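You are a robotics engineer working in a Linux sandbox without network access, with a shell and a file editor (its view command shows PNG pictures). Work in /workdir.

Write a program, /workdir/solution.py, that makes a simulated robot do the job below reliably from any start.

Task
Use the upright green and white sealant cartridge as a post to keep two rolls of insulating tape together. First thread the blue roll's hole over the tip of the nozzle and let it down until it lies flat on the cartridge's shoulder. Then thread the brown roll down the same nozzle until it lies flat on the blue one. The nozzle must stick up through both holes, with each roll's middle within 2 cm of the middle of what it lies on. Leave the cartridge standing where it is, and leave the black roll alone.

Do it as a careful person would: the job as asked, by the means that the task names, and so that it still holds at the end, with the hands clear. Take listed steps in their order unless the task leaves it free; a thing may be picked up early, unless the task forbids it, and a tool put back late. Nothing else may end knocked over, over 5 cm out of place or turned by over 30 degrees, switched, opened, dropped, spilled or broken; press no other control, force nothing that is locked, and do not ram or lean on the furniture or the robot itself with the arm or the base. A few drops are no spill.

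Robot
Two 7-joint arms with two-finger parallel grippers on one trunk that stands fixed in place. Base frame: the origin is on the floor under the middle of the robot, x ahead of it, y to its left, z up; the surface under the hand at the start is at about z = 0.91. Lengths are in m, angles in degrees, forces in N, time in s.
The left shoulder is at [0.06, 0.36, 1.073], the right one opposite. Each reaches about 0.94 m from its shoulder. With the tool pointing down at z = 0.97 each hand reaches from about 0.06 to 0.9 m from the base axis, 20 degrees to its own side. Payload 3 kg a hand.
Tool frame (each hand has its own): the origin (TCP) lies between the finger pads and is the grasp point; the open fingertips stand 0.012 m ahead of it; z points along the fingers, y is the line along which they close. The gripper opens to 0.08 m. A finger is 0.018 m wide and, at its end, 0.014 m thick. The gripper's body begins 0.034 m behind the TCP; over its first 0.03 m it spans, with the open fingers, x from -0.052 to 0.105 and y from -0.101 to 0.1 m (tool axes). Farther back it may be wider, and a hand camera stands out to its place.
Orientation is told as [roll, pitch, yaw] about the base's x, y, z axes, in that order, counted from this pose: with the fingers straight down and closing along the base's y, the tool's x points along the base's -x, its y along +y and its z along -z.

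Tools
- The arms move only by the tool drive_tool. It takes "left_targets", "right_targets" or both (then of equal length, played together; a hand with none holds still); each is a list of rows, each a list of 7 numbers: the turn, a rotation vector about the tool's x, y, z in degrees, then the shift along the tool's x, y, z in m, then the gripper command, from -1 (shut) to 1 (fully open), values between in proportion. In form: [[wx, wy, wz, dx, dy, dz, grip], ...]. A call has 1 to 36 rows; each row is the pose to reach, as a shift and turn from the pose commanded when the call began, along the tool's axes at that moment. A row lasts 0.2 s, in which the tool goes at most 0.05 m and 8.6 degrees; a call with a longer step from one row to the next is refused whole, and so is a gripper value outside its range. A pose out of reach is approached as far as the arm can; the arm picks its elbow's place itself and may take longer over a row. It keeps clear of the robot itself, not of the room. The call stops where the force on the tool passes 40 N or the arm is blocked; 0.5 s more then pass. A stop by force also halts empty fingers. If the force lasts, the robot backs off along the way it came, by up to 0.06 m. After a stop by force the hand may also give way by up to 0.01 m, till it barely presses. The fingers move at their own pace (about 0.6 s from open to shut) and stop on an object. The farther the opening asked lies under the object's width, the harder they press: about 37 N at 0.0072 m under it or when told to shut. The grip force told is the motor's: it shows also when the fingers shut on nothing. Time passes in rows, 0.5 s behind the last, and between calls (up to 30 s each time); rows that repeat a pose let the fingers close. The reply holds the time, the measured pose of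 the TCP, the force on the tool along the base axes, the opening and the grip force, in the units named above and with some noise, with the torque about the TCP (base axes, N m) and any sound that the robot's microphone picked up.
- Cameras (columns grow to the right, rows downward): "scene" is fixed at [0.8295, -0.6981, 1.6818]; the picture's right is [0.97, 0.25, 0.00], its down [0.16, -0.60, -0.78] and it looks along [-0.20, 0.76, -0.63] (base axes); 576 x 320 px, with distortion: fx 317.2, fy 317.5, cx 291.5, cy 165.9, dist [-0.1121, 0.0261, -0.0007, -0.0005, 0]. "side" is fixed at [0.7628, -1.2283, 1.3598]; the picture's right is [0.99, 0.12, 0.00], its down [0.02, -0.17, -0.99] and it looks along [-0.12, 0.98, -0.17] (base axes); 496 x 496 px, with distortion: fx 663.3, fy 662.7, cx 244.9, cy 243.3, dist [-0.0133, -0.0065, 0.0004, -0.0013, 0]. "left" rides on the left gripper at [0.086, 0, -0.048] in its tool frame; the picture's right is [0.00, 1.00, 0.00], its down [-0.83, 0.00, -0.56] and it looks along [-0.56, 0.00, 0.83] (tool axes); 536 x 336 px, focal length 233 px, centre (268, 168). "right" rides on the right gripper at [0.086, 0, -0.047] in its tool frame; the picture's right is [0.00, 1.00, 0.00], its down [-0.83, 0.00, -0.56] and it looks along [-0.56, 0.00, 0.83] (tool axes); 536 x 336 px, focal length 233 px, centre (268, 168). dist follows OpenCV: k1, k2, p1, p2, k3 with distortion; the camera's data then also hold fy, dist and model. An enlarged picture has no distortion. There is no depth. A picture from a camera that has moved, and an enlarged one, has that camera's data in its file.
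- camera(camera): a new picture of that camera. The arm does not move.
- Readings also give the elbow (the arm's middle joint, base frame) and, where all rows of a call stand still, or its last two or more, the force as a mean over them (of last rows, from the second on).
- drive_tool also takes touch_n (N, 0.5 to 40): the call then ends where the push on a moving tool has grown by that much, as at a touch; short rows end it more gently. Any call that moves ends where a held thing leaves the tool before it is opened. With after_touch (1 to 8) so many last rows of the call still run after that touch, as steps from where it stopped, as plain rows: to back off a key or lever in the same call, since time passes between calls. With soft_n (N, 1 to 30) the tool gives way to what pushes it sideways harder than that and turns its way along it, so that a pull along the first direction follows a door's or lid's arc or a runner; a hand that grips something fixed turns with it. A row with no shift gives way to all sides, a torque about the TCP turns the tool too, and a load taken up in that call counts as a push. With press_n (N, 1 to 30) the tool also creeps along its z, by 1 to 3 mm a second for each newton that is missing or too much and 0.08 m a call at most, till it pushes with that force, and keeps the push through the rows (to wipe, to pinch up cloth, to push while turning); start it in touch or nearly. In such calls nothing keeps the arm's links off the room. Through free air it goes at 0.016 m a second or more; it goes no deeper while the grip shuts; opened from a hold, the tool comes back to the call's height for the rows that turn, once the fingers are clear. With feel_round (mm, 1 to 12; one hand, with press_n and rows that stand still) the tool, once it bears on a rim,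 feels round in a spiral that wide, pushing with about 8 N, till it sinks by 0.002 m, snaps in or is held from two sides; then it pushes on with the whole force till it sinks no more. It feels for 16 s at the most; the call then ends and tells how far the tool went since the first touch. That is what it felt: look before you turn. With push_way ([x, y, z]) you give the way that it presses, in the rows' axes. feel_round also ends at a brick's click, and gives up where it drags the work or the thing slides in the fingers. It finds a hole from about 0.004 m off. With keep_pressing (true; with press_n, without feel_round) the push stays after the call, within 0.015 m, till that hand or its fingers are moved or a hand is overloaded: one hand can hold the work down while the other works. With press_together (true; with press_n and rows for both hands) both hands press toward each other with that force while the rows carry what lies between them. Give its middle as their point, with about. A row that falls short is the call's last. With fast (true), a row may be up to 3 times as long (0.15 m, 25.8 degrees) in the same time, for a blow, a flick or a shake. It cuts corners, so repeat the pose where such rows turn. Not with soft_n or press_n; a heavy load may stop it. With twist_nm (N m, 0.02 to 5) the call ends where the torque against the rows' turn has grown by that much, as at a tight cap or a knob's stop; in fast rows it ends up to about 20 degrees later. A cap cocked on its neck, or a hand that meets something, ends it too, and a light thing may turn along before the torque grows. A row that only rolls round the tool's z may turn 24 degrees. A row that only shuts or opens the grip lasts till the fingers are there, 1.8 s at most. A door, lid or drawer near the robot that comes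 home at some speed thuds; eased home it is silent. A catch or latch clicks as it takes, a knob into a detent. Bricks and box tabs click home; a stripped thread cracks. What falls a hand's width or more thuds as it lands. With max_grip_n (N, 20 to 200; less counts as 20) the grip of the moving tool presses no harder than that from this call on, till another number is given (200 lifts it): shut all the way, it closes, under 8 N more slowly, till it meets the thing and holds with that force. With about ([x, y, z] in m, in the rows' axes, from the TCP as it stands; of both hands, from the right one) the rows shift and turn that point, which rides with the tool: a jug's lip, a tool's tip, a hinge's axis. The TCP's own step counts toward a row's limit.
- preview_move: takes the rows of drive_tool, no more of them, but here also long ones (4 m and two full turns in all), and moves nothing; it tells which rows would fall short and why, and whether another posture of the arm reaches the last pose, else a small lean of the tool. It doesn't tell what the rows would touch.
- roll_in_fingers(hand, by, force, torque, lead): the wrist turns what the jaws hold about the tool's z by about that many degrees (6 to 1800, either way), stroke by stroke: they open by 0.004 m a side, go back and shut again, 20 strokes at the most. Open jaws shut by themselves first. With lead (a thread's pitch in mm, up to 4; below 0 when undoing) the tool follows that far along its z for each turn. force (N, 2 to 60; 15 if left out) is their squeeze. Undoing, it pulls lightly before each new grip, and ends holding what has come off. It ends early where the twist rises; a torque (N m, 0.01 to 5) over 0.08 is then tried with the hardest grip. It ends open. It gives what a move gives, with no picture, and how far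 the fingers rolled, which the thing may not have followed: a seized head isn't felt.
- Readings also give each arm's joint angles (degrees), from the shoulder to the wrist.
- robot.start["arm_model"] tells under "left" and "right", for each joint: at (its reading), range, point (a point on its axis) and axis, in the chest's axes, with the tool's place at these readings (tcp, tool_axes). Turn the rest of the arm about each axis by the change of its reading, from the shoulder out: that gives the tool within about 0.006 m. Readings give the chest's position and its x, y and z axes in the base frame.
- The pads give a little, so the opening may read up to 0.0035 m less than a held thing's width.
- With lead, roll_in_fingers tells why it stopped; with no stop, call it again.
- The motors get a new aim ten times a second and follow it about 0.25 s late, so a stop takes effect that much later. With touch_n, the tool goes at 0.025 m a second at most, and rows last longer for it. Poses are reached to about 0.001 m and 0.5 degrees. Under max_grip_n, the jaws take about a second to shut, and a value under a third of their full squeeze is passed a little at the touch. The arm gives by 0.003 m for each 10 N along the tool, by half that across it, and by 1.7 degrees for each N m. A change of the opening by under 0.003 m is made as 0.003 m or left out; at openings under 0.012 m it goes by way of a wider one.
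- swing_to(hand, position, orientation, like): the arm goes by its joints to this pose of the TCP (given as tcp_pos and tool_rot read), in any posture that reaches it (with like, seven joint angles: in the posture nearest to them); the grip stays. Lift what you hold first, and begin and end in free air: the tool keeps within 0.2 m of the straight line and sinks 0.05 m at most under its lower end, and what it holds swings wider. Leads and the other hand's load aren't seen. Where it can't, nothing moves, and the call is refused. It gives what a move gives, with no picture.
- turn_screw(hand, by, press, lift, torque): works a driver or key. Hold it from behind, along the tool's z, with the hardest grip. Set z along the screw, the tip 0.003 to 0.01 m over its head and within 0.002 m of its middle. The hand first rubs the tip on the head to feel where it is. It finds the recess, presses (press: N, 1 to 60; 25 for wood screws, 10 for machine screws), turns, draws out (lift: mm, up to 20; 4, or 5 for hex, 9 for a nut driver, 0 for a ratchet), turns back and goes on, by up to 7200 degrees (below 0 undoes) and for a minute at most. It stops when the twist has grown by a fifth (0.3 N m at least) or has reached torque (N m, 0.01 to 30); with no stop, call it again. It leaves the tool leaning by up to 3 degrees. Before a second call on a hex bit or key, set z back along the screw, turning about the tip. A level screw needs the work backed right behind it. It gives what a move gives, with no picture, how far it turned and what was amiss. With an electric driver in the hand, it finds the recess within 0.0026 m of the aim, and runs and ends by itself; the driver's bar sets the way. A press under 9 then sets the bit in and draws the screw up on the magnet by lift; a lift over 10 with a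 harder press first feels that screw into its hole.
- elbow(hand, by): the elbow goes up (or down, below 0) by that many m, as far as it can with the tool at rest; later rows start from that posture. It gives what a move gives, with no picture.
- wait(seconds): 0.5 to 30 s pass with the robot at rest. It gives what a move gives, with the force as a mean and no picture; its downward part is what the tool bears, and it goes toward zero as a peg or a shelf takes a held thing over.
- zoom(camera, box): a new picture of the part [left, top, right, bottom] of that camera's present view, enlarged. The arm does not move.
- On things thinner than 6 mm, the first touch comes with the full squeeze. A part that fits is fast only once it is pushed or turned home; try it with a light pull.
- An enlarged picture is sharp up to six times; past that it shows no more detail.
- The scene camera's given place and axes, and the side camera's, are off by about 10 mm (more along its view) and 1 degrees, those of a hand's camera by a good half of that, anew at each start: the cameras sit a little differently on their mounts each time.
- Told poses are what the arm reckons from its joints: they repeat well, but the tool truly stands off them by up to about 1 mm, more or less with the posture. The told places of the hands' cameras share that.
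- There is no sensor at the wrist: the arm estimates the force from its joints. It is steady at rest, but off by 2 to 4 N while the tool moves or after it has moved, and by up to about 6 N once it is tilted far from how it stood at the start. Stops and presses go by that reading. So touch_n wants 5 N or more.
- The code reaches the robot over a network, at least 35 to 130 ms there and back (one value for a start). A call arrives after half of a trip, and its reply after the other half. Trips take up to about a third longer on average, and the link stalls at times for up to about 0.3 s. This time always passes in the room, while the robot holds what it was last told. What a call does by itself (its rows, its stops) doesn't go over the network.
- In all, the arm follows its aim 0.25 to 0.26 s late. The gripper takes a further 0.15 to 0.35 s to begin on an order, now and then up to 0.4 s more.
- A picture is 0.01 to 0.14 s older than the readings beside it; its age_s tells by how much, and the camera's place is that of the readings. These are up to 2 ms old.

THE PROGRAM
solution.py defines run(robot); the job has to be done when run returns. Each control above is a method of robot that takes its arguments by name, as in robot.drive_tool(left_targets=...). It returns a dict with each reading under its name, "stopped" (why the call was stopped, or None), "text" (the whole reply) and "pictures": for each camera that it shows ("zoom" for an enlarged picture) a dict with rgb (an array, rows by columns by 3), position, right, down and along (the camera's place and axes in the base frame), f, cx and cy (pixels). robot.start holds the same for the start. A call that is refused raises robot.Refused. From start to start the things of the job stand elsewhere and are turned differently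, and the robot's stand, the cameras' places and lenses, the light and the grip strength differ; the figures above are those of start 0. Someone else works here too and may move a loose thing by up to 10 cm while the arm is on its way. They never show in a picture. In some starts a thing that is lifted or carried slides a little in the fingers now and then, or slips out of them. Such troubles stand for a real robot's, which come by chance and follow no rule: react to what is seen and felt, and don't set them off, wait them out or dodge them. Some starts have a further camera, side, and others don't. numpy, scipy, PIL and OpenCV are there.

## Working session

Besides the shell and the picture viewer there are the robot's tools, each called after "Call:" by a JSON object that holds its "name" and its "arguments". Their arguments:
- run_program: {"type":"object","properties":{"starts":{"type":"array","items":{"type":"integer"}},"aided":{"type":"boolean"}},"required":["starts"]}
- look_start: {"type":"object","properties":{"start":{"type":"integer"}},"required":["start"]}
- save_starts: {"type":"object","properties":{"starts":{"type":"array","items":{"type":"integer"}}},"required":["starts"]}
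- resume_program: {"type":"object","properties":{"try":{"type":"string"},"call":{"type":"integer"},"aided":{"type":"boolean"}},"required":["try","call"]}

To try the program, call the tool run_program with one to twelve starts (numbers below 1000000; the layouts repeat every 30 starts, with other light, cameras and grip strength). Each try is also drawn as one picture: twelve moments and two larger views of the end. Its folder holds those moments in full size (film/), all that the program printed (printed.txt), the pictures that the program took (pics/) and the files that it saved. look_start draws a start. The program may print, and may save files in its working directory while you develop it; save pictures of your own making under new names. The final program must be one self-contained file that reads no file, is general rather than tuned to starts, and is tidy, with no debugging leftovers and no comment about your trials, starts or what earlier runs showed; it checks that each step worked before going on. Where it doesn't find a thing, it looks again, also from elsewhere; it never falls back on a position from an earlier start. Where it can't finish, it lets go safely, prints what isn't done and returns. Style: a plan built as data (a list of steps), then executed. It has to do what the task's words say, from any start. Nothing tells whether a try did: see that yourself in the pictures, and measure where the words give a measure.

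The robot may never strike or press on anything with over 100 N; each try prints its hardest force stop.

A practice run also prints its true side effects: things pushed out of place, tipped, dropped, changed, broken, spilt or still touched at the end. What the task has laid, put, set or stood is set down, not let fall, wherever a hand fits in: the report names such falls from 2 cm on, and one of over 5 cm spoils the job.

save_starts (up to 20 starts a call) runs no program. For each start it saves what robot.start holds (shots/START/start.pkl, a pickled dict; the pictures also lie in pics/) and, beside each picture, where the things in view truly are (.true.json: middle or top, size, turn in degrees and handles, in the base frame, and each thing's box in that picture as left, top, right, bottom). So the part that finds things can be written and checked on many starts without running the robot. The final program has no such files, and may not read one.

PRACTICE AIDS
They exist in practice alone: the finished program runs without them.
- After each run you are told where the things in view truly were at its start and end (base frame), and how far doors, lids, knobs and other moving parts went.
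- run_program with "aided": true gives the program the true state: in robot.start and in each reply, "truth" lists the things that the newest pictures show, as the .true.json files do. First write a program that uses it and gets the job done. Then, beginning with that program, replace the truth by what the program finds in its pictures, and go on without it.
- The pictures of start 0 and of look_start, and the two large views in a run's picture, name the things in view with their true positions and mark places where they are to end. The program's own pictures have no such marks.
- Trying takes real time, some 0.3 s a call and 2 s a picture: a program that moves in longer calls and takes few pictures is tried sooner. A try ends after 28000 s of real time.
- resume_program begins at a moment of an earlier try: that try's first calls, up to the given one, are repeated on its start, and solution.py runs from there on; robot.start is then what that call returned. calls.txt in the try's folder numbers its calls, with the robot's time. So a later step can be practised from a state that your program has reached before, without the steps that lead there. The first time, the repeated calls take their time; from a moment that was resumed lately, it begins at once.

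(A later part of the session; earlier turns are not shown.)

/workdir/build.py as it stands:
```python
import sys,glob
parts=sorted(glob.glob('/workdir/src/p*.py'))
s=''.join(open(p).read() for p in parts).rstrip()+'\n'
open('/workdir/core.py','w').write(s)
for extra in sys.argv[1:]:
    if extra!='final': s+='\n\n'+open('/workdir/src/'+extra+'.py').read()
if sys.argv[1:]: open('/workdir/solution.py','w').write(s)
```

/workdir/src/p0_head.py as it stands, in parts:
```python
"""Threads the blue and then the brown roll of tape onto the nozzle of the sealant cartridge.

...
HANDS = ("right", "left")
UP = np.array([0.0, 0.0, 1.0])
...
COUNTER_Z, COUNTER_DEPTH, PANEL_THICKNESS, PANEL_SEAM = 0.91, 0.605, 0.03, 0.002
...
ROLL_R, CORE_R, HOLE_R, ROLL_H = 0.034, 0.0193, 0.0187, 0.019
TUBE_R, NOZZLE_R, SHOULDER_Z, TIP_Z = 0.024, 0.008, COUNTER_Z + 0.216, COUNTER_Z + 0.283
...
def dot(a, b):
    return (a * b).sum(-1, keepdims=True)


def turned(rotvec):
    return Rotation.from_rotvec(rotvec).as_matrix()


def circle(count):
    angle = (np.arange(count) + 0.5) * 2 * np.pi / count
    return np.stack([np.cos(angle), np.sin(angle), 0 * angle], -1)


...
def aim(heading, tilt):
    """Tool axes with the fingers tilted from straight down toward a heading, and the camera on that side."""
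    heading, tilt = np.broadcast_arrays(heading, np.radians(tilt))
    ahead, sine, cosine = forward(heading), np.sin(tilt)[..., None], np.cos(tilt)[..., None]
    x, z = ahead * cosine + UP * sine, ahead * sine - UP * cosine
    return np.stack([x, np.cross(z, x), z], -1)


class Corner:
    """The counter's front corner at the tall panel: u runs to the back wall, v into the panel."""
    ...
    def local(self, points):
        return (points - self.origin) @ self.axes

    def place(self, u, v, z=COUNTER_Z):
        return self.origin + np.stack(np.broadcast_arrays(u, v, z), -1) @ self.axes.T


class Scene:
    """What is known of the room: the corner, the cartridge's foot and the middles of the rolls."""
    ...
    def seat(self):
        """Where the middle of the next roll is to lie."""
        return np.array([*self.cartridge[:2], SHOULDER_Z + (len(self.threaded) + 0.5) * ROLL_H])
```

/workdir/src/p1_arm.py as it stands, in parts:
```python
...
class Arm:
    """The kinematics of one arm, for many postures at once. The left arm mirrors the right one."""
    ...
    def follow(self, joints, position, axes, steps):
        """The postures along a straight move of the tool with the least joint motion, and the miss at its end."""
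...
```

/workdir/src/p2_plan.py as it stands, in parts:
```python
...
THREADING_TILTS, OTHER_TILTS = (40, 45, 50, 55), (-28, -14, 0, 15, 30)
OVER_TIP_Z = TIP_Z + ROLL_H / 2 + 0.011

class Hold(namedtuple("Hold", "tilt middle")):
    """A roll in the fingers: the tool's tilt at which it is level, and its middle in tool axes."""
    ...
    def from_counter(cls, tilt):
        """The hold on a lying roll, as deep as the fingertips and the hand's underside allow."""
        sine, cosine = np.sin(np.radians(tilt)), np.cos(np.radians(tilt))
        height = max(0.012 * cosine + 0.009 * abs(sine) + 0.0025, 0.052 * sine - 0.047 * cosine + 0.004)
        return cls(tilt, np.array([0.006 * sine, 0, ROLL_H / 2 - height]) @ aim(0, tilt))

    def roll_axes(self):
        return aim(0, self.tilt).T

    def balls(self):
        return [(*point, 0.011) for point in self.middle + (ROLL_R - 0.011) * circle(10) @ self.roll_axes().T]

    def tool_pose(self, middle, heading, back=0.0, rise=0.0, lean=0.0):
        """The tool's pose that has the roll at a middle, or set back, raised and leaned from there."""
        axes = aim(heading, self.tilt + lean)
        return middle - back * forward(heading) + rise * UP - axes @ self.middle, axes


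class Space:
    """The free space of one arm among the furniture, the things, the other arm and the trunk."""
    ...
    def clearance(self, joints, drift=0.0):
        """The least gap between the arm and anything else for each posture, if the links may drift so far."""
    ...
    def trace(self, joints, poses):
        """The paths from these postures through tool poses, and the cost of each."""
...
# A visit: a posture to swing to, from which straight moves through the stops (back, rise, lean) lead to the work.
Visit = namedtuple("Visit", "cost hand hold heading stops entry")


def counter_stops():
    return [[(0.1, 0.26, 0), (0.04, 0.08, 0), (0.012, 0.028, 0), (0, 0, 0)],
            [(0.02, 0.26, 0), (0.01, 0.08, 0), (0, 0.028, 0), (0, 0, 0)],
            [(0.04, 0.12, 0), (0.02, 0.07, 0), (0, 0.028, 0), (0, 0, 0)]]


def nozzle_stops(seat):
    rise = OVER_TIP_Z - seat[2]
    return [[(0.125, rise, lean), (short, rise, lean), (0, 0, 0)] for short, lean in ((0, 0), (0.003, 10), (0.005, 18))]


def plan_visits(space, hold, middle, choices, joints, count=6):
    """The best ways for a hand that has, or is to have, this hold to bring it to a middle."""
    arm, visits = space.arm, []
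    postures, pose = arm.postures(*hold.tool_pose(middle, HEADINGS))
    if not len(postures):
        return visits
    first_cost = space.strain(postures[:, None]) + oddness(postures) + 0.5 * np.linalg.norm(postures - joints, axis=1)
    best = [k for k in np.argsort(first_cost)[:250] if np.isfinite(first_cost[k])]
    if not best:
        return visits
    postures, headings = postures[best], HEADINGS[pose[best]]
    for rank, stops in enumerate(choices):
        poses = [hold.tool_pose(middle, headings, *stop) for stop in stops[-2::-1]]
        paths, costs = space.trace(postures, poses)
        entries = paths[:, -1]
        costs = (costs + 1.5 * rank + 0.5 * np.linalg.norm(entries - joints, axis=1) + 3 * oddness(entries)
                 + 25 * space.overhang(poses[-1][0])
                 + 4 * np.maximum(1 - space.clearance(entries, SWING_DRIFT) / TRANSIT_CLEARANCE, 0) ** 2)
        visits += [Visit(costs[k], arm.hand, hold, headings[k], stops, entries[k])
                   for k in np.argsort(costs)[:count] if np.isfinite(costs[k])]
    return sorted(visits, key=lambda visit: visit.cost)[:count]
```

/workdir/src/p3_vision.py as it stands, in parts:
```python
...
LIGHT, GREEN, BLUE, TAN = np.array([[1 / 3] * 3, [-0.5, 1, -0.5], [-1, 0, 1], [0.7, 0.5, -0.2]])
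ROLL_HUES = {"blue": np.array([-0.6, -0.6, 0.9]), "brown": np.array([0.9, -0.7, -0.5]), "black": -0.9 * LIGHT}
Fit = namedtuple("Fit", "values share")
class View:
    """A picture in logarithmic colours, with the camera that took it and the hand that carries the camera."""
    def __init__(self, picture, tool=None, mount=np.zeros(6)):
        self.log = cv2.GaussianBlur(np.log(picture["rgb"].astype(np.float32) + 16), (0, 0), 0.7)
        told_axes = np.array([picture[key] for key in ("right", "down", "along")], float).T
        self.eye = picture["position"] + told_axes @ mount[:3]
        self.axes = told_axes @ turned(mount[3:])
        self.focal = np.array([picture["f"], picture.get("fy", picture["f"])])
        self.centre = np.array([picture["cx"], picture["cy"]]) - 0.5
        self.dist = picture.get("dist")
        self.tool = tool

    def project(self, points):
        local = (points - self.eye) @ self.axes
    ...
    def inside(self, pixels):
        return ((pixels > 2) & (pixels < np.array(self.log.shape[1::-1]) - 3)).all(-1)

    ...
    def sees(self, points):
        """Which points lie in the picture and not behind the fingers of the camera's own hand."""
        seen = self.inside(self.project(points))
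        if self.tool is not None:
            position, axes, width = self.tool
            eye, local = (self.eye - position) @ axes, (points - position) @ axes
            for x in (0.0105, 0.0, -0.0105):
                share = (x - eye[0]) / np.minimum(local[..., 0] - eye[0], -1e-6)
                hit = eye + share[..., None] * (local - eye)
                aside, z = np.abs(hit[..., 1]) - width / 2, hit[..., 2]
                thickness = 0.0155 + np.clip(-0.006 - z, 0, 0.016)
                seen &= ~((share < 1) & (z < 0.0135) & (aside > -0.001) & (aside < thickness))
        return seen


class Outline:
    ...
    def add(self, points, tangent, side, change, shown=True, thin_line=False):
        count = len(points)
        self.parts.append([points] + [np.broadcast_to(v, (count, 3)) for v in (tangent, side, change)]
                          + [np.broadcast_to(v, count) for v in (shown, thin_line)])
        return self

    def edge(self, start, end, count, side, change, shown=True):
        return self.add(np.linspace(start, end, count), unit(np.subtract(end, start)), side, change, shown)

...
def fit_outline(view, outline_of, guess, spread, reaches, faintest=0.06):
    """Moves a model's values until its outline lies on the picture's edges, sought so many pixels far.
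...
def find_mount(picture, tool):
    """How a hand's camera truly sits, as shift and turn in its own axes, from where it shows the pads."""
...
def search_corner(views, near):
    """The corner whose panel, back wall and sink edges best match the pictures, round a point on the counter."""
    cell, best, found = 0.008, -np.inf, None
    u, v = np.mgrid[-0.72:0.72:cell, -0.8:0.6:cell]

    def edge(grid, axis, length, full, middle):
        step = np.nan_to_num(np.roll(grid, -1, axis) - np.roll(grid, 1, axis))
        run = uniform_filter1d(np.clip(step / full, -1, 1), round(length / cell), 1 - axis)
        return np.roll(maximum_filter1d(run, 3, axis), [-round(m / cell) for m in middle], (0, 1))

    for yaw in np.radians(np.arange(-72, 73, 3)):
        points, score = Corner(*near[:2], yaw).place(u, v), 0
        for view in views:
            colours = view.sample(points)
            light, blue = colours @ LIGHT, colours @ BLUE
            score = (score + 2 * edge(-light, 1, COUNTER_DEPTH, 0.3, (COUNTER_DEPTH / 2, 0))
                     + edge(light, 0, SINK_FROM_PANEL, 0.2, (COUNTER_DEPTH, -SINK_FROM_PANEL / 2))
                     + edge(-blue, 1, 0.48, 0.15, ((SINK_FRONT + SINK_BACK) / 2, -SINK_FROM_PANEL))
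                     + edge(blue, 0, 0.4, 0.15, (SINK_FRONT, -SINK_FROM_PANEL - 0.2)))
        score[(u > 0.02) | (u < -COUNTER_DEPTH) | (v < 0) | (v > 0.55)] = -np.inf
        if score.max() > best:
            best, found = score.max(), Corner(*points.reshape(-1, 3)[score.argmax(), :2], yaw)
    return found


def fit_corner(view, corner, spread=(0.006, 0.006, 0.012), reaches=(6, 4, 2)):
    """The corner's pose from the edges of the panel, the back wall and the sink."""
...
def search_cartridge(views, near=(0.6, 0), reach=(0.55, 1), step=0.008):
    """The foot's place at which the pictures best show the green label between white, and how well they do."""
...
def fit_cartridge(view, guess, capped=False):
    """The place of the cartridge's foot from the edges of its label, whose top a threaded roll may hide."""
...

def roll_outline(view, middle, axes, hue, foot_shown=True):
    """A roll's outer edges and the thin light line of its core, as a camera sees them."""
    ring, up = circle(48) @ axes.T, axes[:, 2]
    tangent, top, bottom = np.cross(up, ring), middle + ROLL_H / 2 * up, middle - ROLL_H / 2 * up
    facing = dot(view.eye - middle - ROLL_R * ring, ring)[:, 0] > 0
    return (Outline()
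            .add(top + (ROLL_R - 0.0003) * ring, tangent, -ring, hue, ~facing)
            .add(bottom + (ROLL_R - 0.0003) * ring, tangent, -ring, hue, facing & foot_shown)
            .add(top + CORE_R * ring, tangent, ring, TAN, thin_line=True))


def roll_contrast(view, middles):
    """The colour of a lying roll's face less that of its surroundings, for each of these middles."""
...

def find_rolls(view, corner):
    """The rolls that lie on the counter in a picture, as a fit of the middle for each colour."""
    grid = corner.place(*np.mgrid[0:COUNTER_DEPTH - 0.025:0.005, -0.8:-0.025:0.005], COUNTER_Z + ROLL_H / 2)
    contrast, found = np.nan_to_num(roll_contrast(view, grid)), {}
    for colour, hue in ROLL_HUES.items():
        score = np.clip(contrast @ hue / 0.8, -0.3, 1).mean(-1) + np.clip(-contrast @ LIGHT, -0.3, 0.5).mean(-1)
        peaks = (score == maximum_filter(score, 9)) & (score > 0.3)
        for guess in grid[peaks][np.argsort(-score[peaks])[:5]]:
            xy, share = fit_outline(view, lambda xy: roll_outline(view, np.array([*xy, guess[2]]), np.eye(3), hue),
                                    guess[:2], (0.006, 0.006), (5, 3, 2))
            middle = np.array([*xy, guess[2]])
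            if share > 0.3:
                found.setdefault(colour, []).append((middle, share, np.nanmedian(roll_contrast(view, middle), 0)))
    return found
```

```bash
cd /workdir && python3 - <<'EOF'
import numpy as np
np.set_printoptions(precision=2,suppress=True,linewidth=220)
R=[l.split() for l in open('/tmp/r.txt')]
for cam in(('scene',),('right','left')):
  for who in('blue','brown'):
    a=np.array([[float(x) for x in r[6:11]] for r in R if r[1] in cam and r[2]==who and r[3]==who])
    print(cam,who,len(a)); print(np.percentile(a,[0,5,50,95,100],axis=0))
  a=[r for r in R if r[1] in cam and r[3]=='other']
  import pickle
  blk=[r for r in a if float(r[7])<-.3 and float(r[6])>.45 and float(r[5])>-.44]
  b=np.array([[float(x) for x in r[6:11]] for r in blk if r[2]=='black']); print('black',len(b)); print(np.percentile(b,[0,5,50,95,100],axis=0))
  for r in a:
      if r not in blk and float(r[6])>.4: print(*r)
EOF
```

```text
('scene',) blue 36
[[ 0.76 -0.66  0.59 -0.14  2.  ]
 [ 0.82 -0.64  0.64 -0.12  4.  ]
 [ 0.97 -0.58  0.75 -0.11 18.  ]
 [ 1.   -0.47  0.87 -0.09 30.25]
 [ 1.   -0.4   0.9  -0.08 31.  ]]
('scene',) brown 38
[[ 0.75 -0.92 -0.47 -0.06  2.  ]
 [ 0.88 -0.86 -0.46 -0.05  6.55]
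 [ 0.99 -0.78 -0.37 -0.04 18.  ]
 [ 1.   -0.69 -0.32 -0.03 28.75]
 [ 1.   -0.54 -0.23 -0.02 34.  ]]
black 43
[[ 0.66 -1.16 -0.43 -0.13 -1.  ]
 [ 0.73 -1.12 -0.06 -0.12 -1.  ]
 [ 0.98 -1.   -0.01 -0.02 -1.  ]
 [ 1.   -0.6   0.73 -0.01 -1.  ]
 [ 1.   -0.56  0.87  0.   -1.  ]]
12 scene blue other 0.028 -0.479 0.47 -0.27 0.38 0.02 -1
26 scene black other 0.092 -0.286 0.44 -0.42 0.13 0.35 -1
28 scene black other 0.286 -0.118 0.45 -0.42 0.06 0.26 -1
('right', 'left') blue 71
[[ 0.3  -0.67  0.26 -0.15  1.  ]
 [ 0.52 -0.63  0.47 -0.14  1.  ]
 [ 0.96 -0.48  0.62 -0.12  5.  ]
 [ 1.   -0.35  0.95 -0.07 12.  ]
 [ 1.   -0.25  1.    0.26 13.  ]]
('right', 'left') brown 74
[[ 0.35 -0.93 -0.52 -0.06  1.  ]
 [ 0.7  -0.78 -0.41 -0.05  1.  ]
 [ 0.96 -0.61 -0.26 -0.04  4.  ]
 [ 1.   -0.51 -0.21 -0.03 10.  ]
 [ 1.   -0.43 -0.19 -0.02 21.  ]]
black 66
[[ 0.46 -0.9  -0.09 -0.04 -1.  ]
 [ 0.55 -0.8  -0.06 -0.04 -1.  ]
 [ 0.89 -0.68 -0.02 -0.03 -1.  ]
 [ 1.   -0.6   0.03 -0.   -1.  ]
 [ 1.   -0.54  0.07  0.15 -1.  ]]
6 left blue other 0.471 -0.292 0.45 -0.54 0.07 0.14 -1
8 left black other 0.432 -0.024 0.44 -0.51 0.12 0.37 -1
10 right black other 0.301 -0.361 0.42 -0.53 0.10 0.05 -1
26 right blue other 0.565 -0.694 0.41 -0.22 0.39 0.03 -1
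29 right black other 0.496 -0.796 0.45 -0.91 -0.28 -0.04 -1
38 left black other 0.442 -0.025 0.42 -0.44 0.10 0.27 -1
```

```bash
cd /workdir/src && python3 - <<'EOF'
s=open('p3_vision.py').read()
i=s.index('def find_rolls(')
s=s[:i]+'''def roll_colour(contrast):
    """The colour that a roll's contrast with the counter stands for, or None."""
    light, green, blue = contrast @ LIGHT, contrast @ GREEN, contrast @ BLUE
    if not (light < -0.2 and green < 0.08):
        return None
    return "blue" if blue > 0.25 else "brown" if blue < -0.135 else "black"


def find_rolls(view, corner):
    """The rolls that a picture shows lying on the counter, as a fit of the middle for each colour."""
    grid = corner.place(*np.mgrid[0:COUNTER_DEPTH - 0.02:0.005, -0.8:-0.02:0.005], COUNTER_Z + ROLL_H / 2)
    contrast, found = np.nan_to_num(roll_contrast(view, grid)), {}
    score = np.clip(np.maximum(-contrast @ LIGHT, contrast @ ROLL_HUES["blue"]) / 0.5, -0.3, 1).mean(-1)
    score += 0.1 * np.clip(-contrast @ LIGHT, 0, 1).mean(-1)
    peaks = (score == maximum_filter(score, 9)) & (score > 0.35)
    for index in np.argsort(-score[peaks])[:10]:
        guess, colour = grid[peaks][index], roll_colour(np.median(contrast[peaks][index], 0))
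        if colour is None:
            continue
        xy, share = fit_outline(view, lambda xy: roll_outline(view, np.append(xy, guess[2]), np.eye(3), colour),
                                guess[:2], (0.006, 0.006), (7, 4, 2))
        if share > max(0.5, found[colour].share if colour in found else 0):
            found[colour] = Fit(np.append(xy, guess[2]), share)
    return found


def fit_hold(view, hold, colour):
    """How the roll sits in the fingers of the camera's own hand."""
    position, axes, _ = view.tool

    def outline_of(values):
        trial = Hold(values[3], values[:3])
        return roll_outline(view, position + axes @ trial.middle, axes @ trial.roll_axes(), colour, through=True)

    values, share = fit_outline(view, outline_of, [*hold.middle, hold.tilt], (0.004, 0.001, 0.004, 5), (14, 8, 4, 2))
    return Fit(Hold(values[3], values[:3]), share)


def fit_threaded(view, guess, colour):
    """The middle and the lean (a rotation vector's x and y) of a roll on the cartridge."""

    def outline_of(values):
        return roll_outline(view, values[:3], turned([*values[3:], 0]), colour)

    return fit_outline(view, outline_of, [*guess, 0, 0], (0.005, 0.005, 0.004, 0.12, 0.12), (10, 6, 3, 2))

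'''
s=s.replace('''def roll_outline(view, middle, axes, hue, foot_shown=True):
    """A roll's outer edges and the thin light line of its core, as a camera sees them."""
    ring, up = circle(48) @ axes.T, axes[:, 2]
''','''def roll_outline(view, middle, axes, colour, through=False):
    """A roll's outer edges, the thin light line of its core and, if one sees through it, the hole's lower edge."""
    ring, up, hue = circle(48) @ axes.T, axes[:, 2], ROLL_HUES[colour]
''')
s=s.replace('''hue, facing & foot_shown)
            .add(top + CORE_R * ring, tangent, ring, TAN, thin_line=True))''','''hue, facing)
            .add(top + CORE_R * ring, tangent, ring, TAN, thin_line=True)
            .add(bottom + HOLE_R * ring, tangent, -ring, LIGHT,
                 through & (dot(view.eye - middle - HOLE_R * ring, ring)[:, 0] < -0.008)))''')
s=s.replace('''        self.tool = tool

''','''        self.tool, self.cartridge = tool, None

''',1)
s=s.replace('''        """Which points lie in the picture and not behind the fingers of the camera's own hand."""
        seen = self.inside(self.project(points))
''','''        """Which points lie in the picture, and not behind the cartridge or the camera's own fingers."""
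        seen = self.inside(self.project(points))
        if self.cartridge is not None:
            rays = (points - self.eye)[..., None, :] * np.linspace(0.3, 0.98, 70)[:, None] + self.eye
            within = np.linalg.norm((rays - self.cartridge)[..., :2], axis=-1) < TUBE_R - 0.003
            seen &= ~(within & (rays[..., 2] < SHOULDER_Z - 0.005)).any(-1)
''')
open('p3_vision.py','w').write(s)

s=open('p0_head.py').read()
s=s.replace('''        """Where the middle of the next roll is to lie."""
        return np.array([*self.cartridge[:2], SHOULDER_Z + (len(self.threaded) + 0.5) * ROLL_H])
''','''        """Where the middle of the next roll is to lie: on the cartridge's axis, as far as the walls allow."""
        u, v, _ = self.corner.local(self.cartridge)
        room = ROLL_R + 0.001
        u -= np.clip(u + room - COUNTER_DEPTH, 0, 0.005)
        v -= np.clip(v + room, 0, 0.005)
        return self.corner.place(u, v, SHOULDER_Z + (len(self.threaded) + 0.5) * ROLL_H)
''')
open('p0_head.py','w').write(s)
EOF
cat > p4_rig.py <<'EOF'

# --------------------------------------------------------------------------------------- working the robot

TOLD_AXES = np.diag([-1.0, 1.0, -1.0])
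OPEN, SHUT = 1.0, -1.0
TOUCH_N = 8


class Setback(Exception):
    """A step did not work."""


class Rig:
    """The robot's controls in terms of poses (position, axes) and postures (radians)."""

    def __init__(self, robot):
        self.robot, self.readings = robot, dict(robot.start)
        self.arms = {hand: Arm(hand) for hand in HANDS}
        self.grips = dict.fromkeys(HANDS, OPEN)
        self.mounts = {}

    def call(self, control, **arguments):
        reply = getattr(self.robot, control)(**arguments)
        self.readings.update(reply)
        return reply

    def pose(self, hand):
        turn = Rotation.from_euler("xyz", self.readings[hand + "_tool_rot"], degrees=True)
        return np.array(self.readings[hand + "_tcp_pos"]), turn.as_matrix() @ TOLD_AXES

    def joints(self, hand):
        return np.radians(self.readings[hand + "_joint angles"])

    def width(self, hand):
        return self.readings[hand + "_width"]

    def holds_roll(self, hand):
        return self.grips[hand] == SHUT and abs(self.width(hand) - (2 * ROLL_R - 0.002)) < 0.006

    def view(self, camera, picture=None):
        """A new picture of a camera, or the given one; a hand's camera is calibrated on its first good one."""
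        picture = picture or self.call("camera", camera=camera)["pictures"][camera]
        if camera not in HANDS:
            return View(picture)
        tool = (*self.pose(camera), self.width(camera))
        if camera not in self.mounts and self.grips[camera] == OPEN:
            mount, share = find_mount(picture, tool)
            if share > 0.6:
                self.mounts[camera] = mount
        return View(picture, tool, self.mounts.get(camera, np.zeros(6)))

    def glide(self, hand, pose, step=0.02, guarded=False):
        """Moves the tool straight to a pose; tells whether it got there without being stopped."""
        while True:
            position, axes = self.pose(hand)
            turn = Rotation.from_matrix(axes.T @ pose[1]).as_rotvec(degrees=True)
            shift = (pose[0] - position) @ axes
            count = int(max(np.linalg.norm(shift) / step, np.linalg.norm(turn) / 5)) + 1
            rows = [[*(np.append(turn, shift) * k / count), self.grips[hand]] for k in range(1, min(count, 36) + 1)]
            options = {"touch_n": TOUCH_N} if guarded else {}
            if self.call("drive_tool", **{hand + "_targets": rows}, **options)["stopped"]:
                return False
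            if count <= 36 or np.linalg.norm(self.pose(hand)[0] - position) < step:
                return np.linalg.norm(self.pose(hand)[0] - pose[0]) < 0.004

    def grip(self, hand, command):
        self.grips[hand] = command
        self.call("drive_tool", **{hand + "_targets": [[0, 0, 0, 0, 0, 0, command]] * 3})

    def swing(self, hand, posture):
        """Moves the joints straight to a posture, in smaller parts where the robot refuses the whole."""
        for share in (1, 0.5, 0.25):
            target = self.joints(hand) + share * (posture - self.joints(hand))
            position, axes = (part[0] for part in self.arms[hand].tool(target))
            orientation = Rotation.from_matrix(axes @ TOLD_AXES).as_euler("xyz", degrees=True)
            try:
                reply = self.call("swing_to", hand=hand, position=position.tolist(),
                                  orientation=orientation.tolist(), like=np.degrees(target).tolist())
            except self.robot.Refused:
                continue
            if reply["stopped"]:
                raise Setback(f"the {hand} arm was stopped on its way")
            return share == 1
        raise Setback(f"the {hand} arm found no way")

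EOF
cat > p5_job.py <<'EOF'

# ----------------------------------------------------------------------------------------------- the job

Course = namedtuple("Course", "cost hand hold")
Relay = namedtuple("Relay", "cost hand hold spot")


class Job:
    """The steps of the job, and what they know: the scene, the working hand, its load and its way out."""

    def __init__(self, robot):
        self.rig, self.scene = Rig(robot), Scene()
        self.hand = HANDS[0]
        self.held = self.hold = self.visit = self.course = self.relay = None
        self.way_out, self.failed_entries = [], []

    # ---- looking

    def observe(self, view):
        """Corrects the scene by a picture, and tells which things it showed."""
        scene, seen, close = self.scene, set(), view.tool is not None
        least_shift = 0 if close else 0.045
        pose, share = fit_corner(view, scene.corner)
        if close and share > 0.4:
            scene.corner = Corner(*pose)
        xy, share = fit_cartridge(view, scene.cartridge, bool(scene.threaded))
        if share < 0.4:
            guess, score = search_cartridge([view], scene.cartridge[:2], (0.13, 0.13), 0.004)
            xy, share = fit_cartridge(view, guess, bool(scene.threaded)) if score > 0.4 else (xy, 0)
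        if share >= 0.4:
            seen.add("cartridge")
            if np.linalg.norm(xy - scene.cartridge[:2]) > least_shift:
                scene.cartridge = np.append(xy, COUNTER_Z)
        view.cartridge = scene.cartridge
        for colour, (middle, _) in find_rolls(view, scene.corner).items():
            if colour != self.held and colour not in scene.threaded:
                seen.add(colour)
                if np.linalg.norm(middle - scene.rolls.get(colour, np.inf)) > least_shift:
                    scene.rolls[colour] = middle
        return seen

    def look(self):
        """Looks with the working hand, at the scene and at the roll that it may hold."""
        view = self.rig.view(self.hand)
        if self.held:
            self.check_load()
            hold, share = fit_hold(view, self.hold, self.held)
            if share < 0.35:
                raise Setback(f"the {self.held} roll does not sit properly in the fingers")
            self.hold = hold
        return self.observe(view)

    def check_load(self):
        if self.held and not self.rig.holds_roll(self.hand):
            colour, self.held = self.held, None
            raise Setback(f"the {colour} roll slipped out of the fingers")

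    # ---- moving

    def space(self, hand, handled=None, load=None, alone=False):
        other = next(name for name in HANDS if name != hand)
        other_arm = None if alone else self.rig.arms[other].balls(self.rig.joints(other))
        return Space(self.rig.arms[hand], self.scene, other_arm, handled, load)

    def travel(self, hand, goal):
        """Swings an arm to a posture along a clear route, in short parts."""
        rig, route = self.rig, None
        load = self.hold if self.held and hand == self.hand else None
        for _ in range(60):
            route = route or self.space(hand, load=load).route(rig.joints(hand), goal, load is not None)
            if not route:
                break
            rest = route[0] - rig.joints(hand)
            parts = int(np.abs(rest / LONGEST_SWING).max()) + 1
            posture = rig.joints(hand) + rest / parts
            whole = rig.swing(hand, posture)
            self.check_load()
            if whole and parts == 1:
                route.pop(0)
                if not route:
                    return
            if whole and np.abs(rig.joints(hand) - posture).max() > 0.15:
                route = None
        raise Setback(f"no clear route for the {hand} arm")

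    def park(self, hand):
        """Folds an arm away to its own side, unless it is behind the panel."""
        rig, joints = self.rig, self.rig.joints(hand)
        u, v, _ = self.scene.corner.local(rig.pose(hand)[0])
        if u > 0 and v > 0:
            return
        postures = np.radians([[turn, -35, 0, 110, 0, 100, 0] for turn in (-50, -70, -90, -30)])
        postures[:, 6] = joints[6]
        gaps = np.minimum(self.space(hand, alone=True).clearance(postures), 0.1)
        if np.abs(postures[gaps.argmax()] - joints).max() > 0.2:
            self.travel(hand, postures[gaps.argmax()])

    def take_turn(self, hand):
        """Makes this the working hand, with the other arm out of its way."""
        self.back_out()
        self.park(next(name for name in HANDS if name != hand))
        self.hand = hand

    def visits(self, hand, hold, middle, choices, handled=None, alone=False):
        return plan_visits(self.space(hand, handled, alone=alone), hold, middle, choices, self.rig.joints(hand),
                           self.failed_entries)

    def enter(self, middle, choices, handled=None):
        """Takes the working hand to the first stop of its best visit to a middle."""
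        self.back_out()
        visits = self.visits(self.hand, self.hold, middle, choices, handled)
        if not visits:
            raise Setback(f"the {self.hand} hand cannot get to the place")
        self.visit = visits[0]
        self.travel(self.hand, self.visit.entry)

    def steer(self, middle, stop, handled=None):
        """The tool's poses from this stop of the visit on, at the best heading from where the arm is now."""
        way = adjust_visit(self.space(self.hand, handled), self.hold, middle, self.visit, stop,
                           self.rig.joints(self.hand))
        if way is None:
            raise Setback("the way on is not clear")
        self.visit, poses = way
        return poses

    def advance(self, pose, step=0.02, guarded=False):
        """Glides on, and keeps the way back."""
        self.way_out.append(self.rig.pose(self.hand))
        arrived = self.rig.glide(self.hand, pose, step, guarded)
        self.check_load()
        if not arrived:
            raise Setback(f"the {self.hand} hand met something on its way")

    def back_out(self, keep=0):
        """Glides back the way that the hand came, all but its first legs."""
        while len(self.way_out) > keep:
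            self.rig.glide(self.hand, self.way_out.pop(), 0.015)

    def lower_to(self, pose):
        """Lets the held roll down the last bit, till it is there or touches."""
        position, axes = pose
        self.advance((position + 0.008 * UP, axes), 0.004, guarded=True)
        self.rig.glide(self.hand, (position + 0.001 * UP, axes), 0.001, guarded=True)

    # ---- handling

    def take(self, colour, hand, hold):
        """Picks a roll off the counter."""
        self.take_turn(hand)
        self.hold = hold
        self.enter(self.scene.rolls[colour], COUNTER_STOPS, colour)
        for stop in (1, 2):
            planned = self.scene.rolls[colour]
            if colour not in self.look() and stop == 2:
                del self.scene.rolls[colour]
                raise Setback(f"the {colour} roll is not where it was")
            if np.linalg.norm(self.scene.rolls[colour] - planned) > 0.035:
                raise Setback(f"the {colour} roll lies elsewhere now")
            poses = self.steer(self.scene.rolls[colour], stop, colour)
            self.advance(poses[0])
        self.advance(poses[1], 0.003, guarded=True)
        self.rig.grip(hand, SHUT)
        if not self.rig.holds_roll(hand):
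            raise Setback(f"the fingers did not close on the {colour} roll")
        self.held = colour
        del self.scene.rolls[colour]
        self.back_out(keep=1)
        self.look()

    def put_down(self, spot):
        """Lays the held roll on the counter."""
        self.enter(spot, COUNTER_STOPS)
        self.look()
        self.advance(self.steer(spot, 1)[0])
        self.look()
        poses = self.steer(spot, 2)
        self.advance(poses[0])
        self.lower_to(poses[1])
        self.rig.grip(self.hand, OPEN)
        self.scene.rolls[self.held], self.held = spot, None
        self.back_out()

    def free_spots(self, colour):
        """Places on the counter for a roll, the roomiest first."""
        scene = self.scene
        u, v = np.mgrid[0.08:0.5:0.06, -0.37:-0.08:0.055].reshape(2, -1)
        spots = scene.corner.place(u, v, COUNTER_Z + ROLL_H / 2)
        others = [middle[:2] for name, middle in scene.rolls.items() if name != colour] + [scene.cartridge[:2]]
        room = cdist(spots[:, :2], others).min(1)
        return [spots[k] for k in np.argsort(-room) if room[k] > 0.09]

    def cost(self, hand, hold, middle, choices, colour):
        visits = self.visits(hand, hold, middle, choices, colour, alone=True)
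        return visits[0].cost + 2 * (hand != self.hand) if visits else np.inf

    # ---- the steps of the plan

    def survey(self, _):
        """Finds the cartridge, the furniture and the rolls."""
        rig, scene, pictures = self.rig, self.scene, self.rig.readings["pictures"]
        views = [rig.view(camera, pictures.get(camera)) for camera in ("scene", *HANDS)]
        xy, score = search_cartridge(views)
        if score < 0.5:
            raise Setback("the cartridge is not to be seen")
        scene.cartridge, scene.corner = np.append(xy, COUNTER_Z), search_corner(views, xy)
        for view in views[1:]:
            pose, share = fit_corner(view, scene.corner, (0.015, 0.015, 0.03), (7, 5, 3, 2))
            if share > 0.35:
                scene.corner = Corner(*pose)
        for view in views[:1] + sorted(views[1:], key=lambda v: -np.linalg.norm(v.eye - scene.cartridge)):
            self.observe(view)

    def find(self, colour):
        """Makes sure that the roll's place is known."""
        if self.held or colour in self.scene.rolls:
            return
        self.observe(self.rig.view("scene"))
        for u, v in LOOKOUTS:
            if colour in self.scene.rolls:
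                return
            self.hold = Hold.from_counter(34)
            lookout = self.scene.corner.place(u, v, COUNTER_Z + 0.33)
            stops = [[(0, 0.01, 0), (0, 0, 0)]]
            self.take_turn(min(HANDS, key=lambda hand: self.cost(hand, self.hold, lookout, stops, colour)))
            if np.isfinite(self.cost(self.hand, self.hold, lookout, stops, colour)):
                self.enter(lookout, stops)
                self.look()
        if colour not in self.scene.rolls:
            raise Setback(f"the {colour} roll is not to be seen")

    def choose(self, colour):
        """Chooses hand and hold for a roll and, if it lies awkwardly, a place to shift it to first."""
        self.relay, scene = None, self.scene
        if self.held:
            return
        seat, middle = scene.seat(), scene.rolls[colour]
        options = [(hand, Hold.from_counter(tilt)) for hand in HANDS for tilt in THREADING_TILTS]
        to_seat = [Course(self.cost(*option, seat, nozzle_stops(seat), colour), *option) for option in options]
        to_roll = [Course(self.cost(*option, middle, COUNTER_STOPS, colour), *option) for option in options]
        self.course = min((a._replace(cost=a.cost + b.cost) for a, b in zip(to_seat, to_roll)), key=by_cost)
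        last = min(to_seat, key=by_cost)
        if not np.isfinite(last.cost):
            raise Setback("neither hand can get over the nozzle")
        if self.course.cost < last.cost + RELAY_COST:
            return
        options = [(hand, Hold.from_counter(tilt)) for hand in HANDS for tilt in OTHER_TILTS]
        to_roll += [Course(self.cost(*option, middle, COUNTER_STOPS, colour), *option) for option in options]
        firsts = [first for first in sorted(to_roll, key=by_cost)[:2] if np.isfinite(first.cost)]
        relays = []
        for spot in self.free_spots(colour)[:14]:
            onward = self.cost(last.hand, last.hold, spot, COUNTER_STOPS, colour)
            relays += [Relay(onward + first.cost + self.cost(first.hand, first.hold, spot, COUNTER_STOPS, colour),
                             first.hand, first.hold, spot) for first in firsts if np.isfinite(onward)]
        relay = min(relays, key=by_cost, default=None)
        if relay and last.cost + relay.cost < self.course.cost:
            self.course, self.relay = last, relay
        elif not np.isfinite(self.course.cost):
            raise Setback(f"neither hand can get at the {colour} roll")

    def shift(self, colour):
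        """Moves an awkwardly lying roll to where it can be taken for threading."""
        if self.relay:
            self.take(colour, self.relay.hand, self.relay.hold)
            self.put_down(self.relay.spot)

    def pick(self, colour):
        if not self.held:
            self.take(colour, self.course.hand, self.course.hold)

    def carry(self, colour):
        """Brings the roll's hole over the nozzle's tip."""
        planned = self.scene.seat()
        self.enter(planned, nozzle_stops(planned))
        if "cartridge" not in self.look():
            raise Setback("the cartridge is not where it was")
        if np.linalg.norm(self.scene.seat() - planned) > 0.03:
            raise Setback("the cartridge stands elsewhere now")
        self.advance(self.steer(self.scene.seat(), 1)[0], 0.01)

    def lower(self, colour):
        """Lets the roll down the nozzle onto its seat, and lets go."""
        self.look()
        self.lower_to(self.steer(self.scene.seat(), 2)[0])
        self.rig.view(self.hand)
        self.rig.grip(self.hand, OPEN)
        self.held = None
        self.rig.view(self.hand)
        del self.way_out[1:]
        self.back_out()

    def inspect(self, colour):
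        """Checks that the roll lies flat and centred on its seat."""
        seat = self.scene.seat()
        view = self.rig.view(self.hand)
        values, share = fit_threaded(view, seat, colour)
        print("inspect", (values[:3] - seat) * 1000, np.degrees(values[3:]), share)
        self.scene.threaded.append(colour)
        self.observe(view)

    def recover(self):
        """Gets the working hand back into free air after a setback."""
        if self.visit is not None:
            self.failed_entries.append(self.visit.entry)
        if not self.held and self.rig.grips[self.hand] != OPEN:
            self.rig.grip(self.hand, OPEN)
        self.back_out()


def by_cost(option):
    return option.cost


Step = namedtuple("Step", "action colour")
ROLL_ACTIONS = (Job.find, Job.choose, Job.shift, Job.pick, Job.carry, Job.lower, Job.inspect)
MOST_SETBACKS = 12


def build_plan():
    return [Step(Job.survey, None)] + [Step(action, colour) for colour in ("blue", "brown") for action in ROLL_ACTIONS]


def run(robot):
    job, plan = Job(robot), build_plan()
    index, setbacks = 0, 0
    while index < len(plan):
        step = plan[index]
        try:
            step.action(job, step.colour)
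            index += 1
        except (Setback, robot.Refused) as setback:
            print(f"Setback in step '{step.action.__name__}': {setback}")
            job.recover()
            setbacks += 1
            if setbacks > MOST_SETBACKS:
                print("Not done")
                return
            index = next(k for k, other in enumerate(plan) if other.colour == step.colour)
    print("Done: both rolls lie on the cartridge.")

EOF
python3 - <<'EOF'
s=open('p2_plan.py').read()
i=s.index('def counter_stops'); j=s.index('def nozzle_stops')
s=s[:i].rstrip()+'''

COUNTER_STOPS = [[(0.1, 0.26, 0), (0.04, 0.08, 0), (0.012, 0.028, 0), (0, 0, 0)],
                 [(0.02, 0.26, 0), (0.01, 0.08, 0), (0, 0.028, 0), (0, 0, 0)],
                 [(0.04, 0.12, 0), (0.02, 0.07, 0), (0, 0.028, 0), (0, 0, 0)]]


'''+s[j:]
s=s.replace("def plan_visits(space, hold, middle, choices, joints, count=6):","def plan_visits(space, hold, middle, choices, joints, shunned=()):")
s=s.replace('''        visits += [Visit(costs[k], arm.hand, hold, headings[k], stops, entries[k])
                   for k in np.argsort(costs)[:count] if np.isfinite(costs[k])]
    return sorted(visits, key=lambda visit: visit.cost)[:count]
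''','''        for entry in shunned:
            costs += 2 * np.maximum(1 - np.linalg.norm(entries - entry, axis=1) / 0.5, 0)
        best = costs.argmin()
        if np.isfinite(costs[best]):
            visits.append(Visit(costs[best], headings[best], stops, entries[best]))
    return sorted(visits, key=lambda visit: visit.cost)


def adjust_visit(space, hold, middle, visit, stop, joints):
    """The visit at the best nearby heading from this posture and stop on, with the tool's poses; or None."""
    turns = np.arange(-16, 17, 2)
    poses = [hold.tool_pose(middle, visit.heading + turns, *rest) for rest in visit.stops[stop:]]
    _, costs = space.trace(np.tile(joints, (len(turns), 1)), poses)
    best = (costs + 0.03 * np.abs(turns)).argmin()
    if not np.isfinite(costs[best]):
        return None
    return visit._replace(heading=visit.heading + turns[best]), [(p[best], axes[best]) for p, axes in poses]
''')
s=s.replace('"cost hand hold heading stops entry"','"cost heading stops entry"')
s=s.replace("OVER_TIP_Z =","LONGEST_SWING = np.radians([40, 35, 40, 35, 45, 40, 120])\nLOOKOUTS = [(0.15, -0.22), (0.36, -0.22), (0.2, -0.55), (0.36, -0.38), (0.25, -0.12)]\nRELAY_COST = 16\nOVER_TIP_Z =")
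open('p2_plan.py','w').write(s)
EOF
cat > debug.py <<'EOF'
# ======== debug wrapper
import pickle,time
np.set_printoptions(precision=1,suppress=True,linewidth=220)
LOG=[]; TR={}
def _truth(job):
    T=job.rig.readings.get('truth') or []
    out={'rolls':[(np.array(t['centre']),t['tilt']) for t in T if 'roll of ins' in t['name']]}
    for t in T:
        if 'cartridge' in t['name']: TR['cart']=np.array(t['centre'])
    return out
_call=Rig.call
def call(self,control,**a):
    before={h:self.joints(h) for h in HANDS}
    try: r=_call(self,control,**a)
    except self.robot.Refused as e:
        print('   REFUSED',control,np.degrees(before.get(a.get('hand'),0)),np.array(a.get('like',0)),e); raise
    if r.get('stopped'): print('   STOP',r['clock'],control,r['stopped'][:110])
    if control=='swing_to':
        d=np.degrees(self.joints(a['hand']))-a['like']
        if np.abs(d).max()>6: print('   drift',np.array(a['like']),d)
    if control=='drive_tool':
        h=[k for k in HANDS if k+'_targets' in a][0]; p,R=self.arms[h].tool(self.joints(h))
        P,_=self.arms[h].follow(before[h],p,R,10); d=np.degrees(self.joints(h)-P[0,-1])
        if np.abs(d).max()>4: print('   dls dev',np.degrees(P[0,-1]),d)
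    return r
Rig.call=call
_view=Rig.view
def view(self,camera,picture=None):
    picture=picture or self.call('camera',camera=camera)['pictures'][camera]
    v=_view(self,camera,picture); J=self.job
    LOG.append(dict(camera=camera,picture=picture,tool=v.tool,mount=self.mounts.get(camera),truth=self.readings.get('truth'),clock=self.readings['clock'],
        held=J.held,hold=J.hold and tuple(J.hold),step=TR.get('step'),threaded=list(J.scene.threaded),corner=J.scene.corner and J.scene.corner.pose,cartridge=J.scene.cartridge,rolls=dict(J.scene.rolls)))
    return v
Rig.view=view
_init=Job.__init__
def init(self,robot): _init(self,robot); self.rig.job=self
Job.__init__=init
_observe=Job.observe
def observe(self,view):
    seen=_observe(self,view); T=_truth(self); s=self.scene; o=[]
    if 'cartridge' in seen: o+=['cart',(s.cartridge-TR['cart'])[:2]*1000 if 'cart' in TR else s.cartridge[:2]*1000]
    for c in sorted(seen-{'cartridge'}):
        d=min((s.rolls[c]-t for t,_ in T['rolls']),key=np.linalg.norm,default=s.rolls[c])
        o+=[c,d[:2]*1000 if np.linalg.norm(d)<.1 or not T['rolls'] else 'x']
    if self.held and view.tool:
        p,R,_=view.tool; m=p+R@self.hold.middle
        t=min(T['rolls'],key=lambda t:np.linalg.norm(t[0]-m),default=(m,0))
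        o+=['HOLD',self.hold.middle@aim(0,self.hold.tilt).T*1000,'%.1f'%self.hold.tilt,'err',(m-t[0])*1000,'tilt %.1f/%s'%(np.degrees(np.arccos((R@self.hold.roll_axes())[2,2])),t[1])]
    print('  pic%d'%(len(LOG)-1),'t=%.0f'%self.rig.readings['clock'],'corner',s.corner.pose*[1000,1000,57.3],*o)
    return seen
Job.observe=observe
_enter=Job.enter
def enter(self,middle,choices,handled=None):
    _enter(self,middle,choices,handled); v=self.visit
    print('  enter',self.hand,'tilt %.0f head %.0f cost %.1f'%(self.hold.tilt,v.heading,v.cost),'rank',choices.index(v.stops),np.degrees(v.entry))
Job.enter=enter
def _wrap(f):
    def g(job,c):
        TR['step']=f.__name__; t=time.process_time(); f(job,c)
        if f.__name__=='choose': print('choose',c,job.course and ('%.1f'%job.course.cost,job.course.hand,job.course.hold.tilt),job.relay and ('%.1f'%job.relay.cost,job.relay.hand,job.relay.hold.tilt,job.relay.spot*100),'cpu %.1f'%(time.process_time()-t))
    g.__name__=f.__name__; return g
_plan=build_plan
def build_plan(): return [Step(_wrap(s.action),s.colour) for s in _plan()]
_run=run
def run(robot):
    try: _run(robot)
    finally: pickle.dump(LOG,open('log.pkl','wb'))
EOF
cd .. && python3 build.py debug && python3 -c "import solution"
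```

```text
(no output)
```

Call:
{"name": "run_program", "arguments": {"starts": [9], "aided": true}}

```text
start 9: the program ran to its end; ended at 3 s after 1 calls; force stops 0; side effects: none; picture: runs/011_start9/film.png
truly, at the start (base frame, m): roll of insulating tape middle [0.637, 0.02, 0.919], turned -85.0 degrees; caulk cartridge middle [0.728, 0.146, 1.051], turned 123.0 degrees; roll of insulating tape middle [0.465, -0.068, 0.919], turned -41.0 degrees
truly, at the end (base frame, m): roll of insulating tape middle [0.637, 0.02, 0.919], turned -85.0 degrees; caulk cartridge middle [0.728, 0.146, 1.051], turned 123.0 degrees; roll of insulating tape middle [0.465, -0.068, 0.919], turned -41.0 degrees
```

```bash
cd /workdir && ls runs/011_start9; cat runs/011_start9/printed.txt; tail -30 solution.py; grep -n "^def run\|^def build_plan" solution.py; ls src
```

```text
calls.txt
film
film.png
log.pkl
pics
printed.txt
solution.py
touch.pkl
_observe=Job.observe
def observe(self,view):
    seen=_observe(self,view); T=_truth(self); s=self.scene; o=[]
    if 'cartridge' in seen: o+=['cart',(s.cartridge-TR['cart'])[:2]*1000 if 'cart' in TR else s.cartridge[:2]*1000]
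    for c in sorted(seen-{'cartridge'}):
        d=min((s.rolls[c]-t for t,_ in T['rolls']),key=np.linalg.norm,default=s.rolls[c])
        o+=[c,d[:2]*1000 if np.linalg.norm(d)<.1 or not T['rolls'] else 'x']
    if self.held and view.tool:
        p,R,_=view.tool; m=p+R@self.hold.middle
        t=min(T['rolls'],key=lambda t:np.linalg.norm(t[0]-m),default=(m,0))
        o+=['HOLD',self.hold.middle@aim(0,self.hold.tilt).T*1000,'%.1f'%self.hold.tilt,'err',(m-t[0])*1000,'tilt %.1f/%s'%(np.degrees(np.arccos((R@self.hold.roll_axes())[2,2])),t[1])]
    print('  pic%d'%(len(LOG)-1),'t=%.0f'%self.rig.readings['clock'],'corner',s.corner.pose*[1000,1000,57.3],*o)
    return seen
Job.observe=observe
_enter=Job.enter
def enter(self,middle,choices,handled=None):
    _enter(self,middle,choices,handled); v=self.visit
    print('  enter',self.hand,'tilt %.0f head %.0f cost %.1f'%(self.hold.tilt,v.heading,v.cost),'rank',choices.index(v.stops),np.degrees(v.entry))
Job.enter=enter
def _wrap(f):
    def g(job,c):
        TR['step']=f.__name__; t=time.process_time(); f(job,c)
        if f.__name__=='choose': print('choose',c,job.course and ('%.1f'%job.course.cost,job.course.hand,job.course.hold.tilt),job.relay and ('%.1f'%job.relay.cost,job.relay.hand,job.relay.hold.tilt,job.relay.spot*100),'cpu %.1f'%(time.process_time()-t))
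    g.__name__=f.__name__; return g
_plan=build_plan
def build_plan(): return [Step(_wrap(s.action),s.colour) for s in _plan()]
_run=run
def run(robot):
    try: _run(robot)
    finally: pickle.dump(LOG,open('log.pkl','wb'))
1129:def build_plan():
1133:def run(robot):
1154:def run(robot):
1271:def build_plan(): return [Step(_wrap(s.action),s.colour) for s in _plan()]
1273:def run(robot):
debug.py
p0_head.py
p1_arm.py
p2_plan.py
p3_vision.py
p4_rig.py
p5_job.py
probe.py
```

```bash
cd /workdir && sed -i "s#src/p\*.py#src/p[0-9]*.py#" build.py && python3 build.py debug && wc -l core.py
```

```text
1149 core.py
```

Call:
{"name": "run_program", "arguments": {"starts": [9], "aided": true}}

```text
start 9: the program ran to its end; ended at 136 s after 77 calls; force stops 0; side effects: none; picture: runs/012_start9/film.png
truly, at the start (base frame, m): roll of insulating tape middle [0.637, 0.02, 0.919], turned -85.0 degrees; caulk cartridge middle [0.728, 0.146, 1.051], turned 123.0 degrees; roll of insulating tape middle [0.465, -0.068, 0.919], turned -41.0 degrees
truly, at the end (base frame, m): roll of insulating tape middle [0.727, 0.143, 1.136], turned -86.0 degrees; caulk cartridge middle [0.728, 0.146, 1.051], turned 123.0 degrees; roll of insulating tape middle [0.726, 0.143, 1.155], turned -68.0 degrees; roll of insulating tape middle [0.7, -0.116, 0.919], turned -90.0 degrees
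 out of the fingers
  pic6 t=34 corner [391.8 206.7   0.4] brown [-22.6  -1.3]
  enter right tilt 34 head 124 cost 0.3 rank 0 [30.7  8.6 -7.4 84.  34.5 93.8 79.7]
  pic7 t=36 corner [396.7 209.1   0.3] cart [-1.1 -2.6] black [ 2.8 -3.4] blue [ 1.7 -2.8] brown [ 2.7 -3.1]
choose blue ('7.9', 'right', 55) None cpu 3.4
  enter right tilt 55 head 84 cost 3.5 rank 0 [ 32.4   0.9 -19.2 111.3  61.3  62.3  81.2]
  pic8 t=42 corner [389.3 206.6   0.1] cart [-4.8 -5.9] black [-1.2 -3.1] blue [-1.4 -3.8]
  pic9 t=44 corner [389.3 207.3   0.2] cart [-4.5 -4.9] blue [-1.6 -0.5]
  pic10 t=53 corner [389.3 207.8   0.2] cart [-4.2 -4.4] HOLD [  6.5   0.7 -12.8] 55.6 err [-0.8 -0.1 -2.5] tilt 0.7/1
  enter right tilt 56 head 84 cost 3.8 rank 0 [ 40.6  22.9 -26.1  80.6  67.2  67.   92.1]
  pic11 t=59 corner [391.4 208.5   0.1] cart [-1.6 -3.2] HOLD [  7.5   0.6 -14.8] 57.9 err [-0.7 -0.4 -3. ] tilt 2.3/2
  pic12 t=62 corner [392.8 208.9  -0. ] HOLD [  7.3   0.5 -14.5] 58.0 err [-0.3 -0.4 -3.3] tilt 0.1/1
inspect [-0.1 -0.6 -4.4] [-0.8 -0.4] 0.8229166666666666
  pic15 t=73 corner [391.6 208.5   0.1] cart [-1.7 -3.7]
choose brown ('7.1', 'right', 55) None cpu 4.3
  enter right tilt 55 head 124 cost 3.6 rank 0 [ 45.7   3.2 -41.9 105.3  48.4 103.1  57.2]
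  pic16 t=80 corner [401.  207.4   0.4] cart [-2.2 -3.4] brown [ 1.  -3.4]
  pic17 t=83 corner [401.  207.4   0.4] brown [-0.7 -1.1]
   STOP 91.8 drive_tool stopped in row 5 (right hand): the held thing left the tool; the commanded pose is now the measured one
Setback in step 'pick': the brown roll slipped out of the fingers
  pic19 t=97 corner [401.  207.4   0.4] brown [-14.1  -0.4]
choose brown ('7.3', 'right', 55) None cpu 4.3
  enter right tilt 55 head 108 cost 3.3 rank 0 [ 21.  -10.5 -20.  120.6  48.3  90.   64.5]
  pic20 t=104 corner [401.4 205.2   0.4] cart [-4.5 -4.9] black [-0.8 -3. ] brown [ 0.4 -3.2]
  pic21 t=107 corner [401.4 205.2   0.4] brown [-0.9 -0.8]
  pic22 t=116 corner [401.4 205.2   0.4] HOLD [  5.    0.5 -13.1] 55.3 err [-1.1 -0.6 -2.4] tilt 0.6/0
  enter right tilt 55 head 80 cost 4.0 rank 0 [ 44.9  19.7 -28.1  85.6  66.7  61.4  93.9]
  pic23 t=122 corner [391.6 208.4   0.1] cart [-1.9 -3.2] HOLD [  5.1   0.7 -13. ] 55.4 err [-0.5 -0.  -3.5] tilt 0.2/1
  pic24 t=126 corner [392.6 208.4  -0. ] HOLD [  6.    0.8 -13.9] 56.4 err [-0.9 -0.8 -3.1] tilt 0.9/1
inspect [-0.5 -0.  -4.7] [-0.4 -0.4] 0.9479166666666666
  pic27 t=136 corner [391.2 208.5   0.1] cart [-2.2 -3.5]
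Done: both rolls lie on the cartridge.
```

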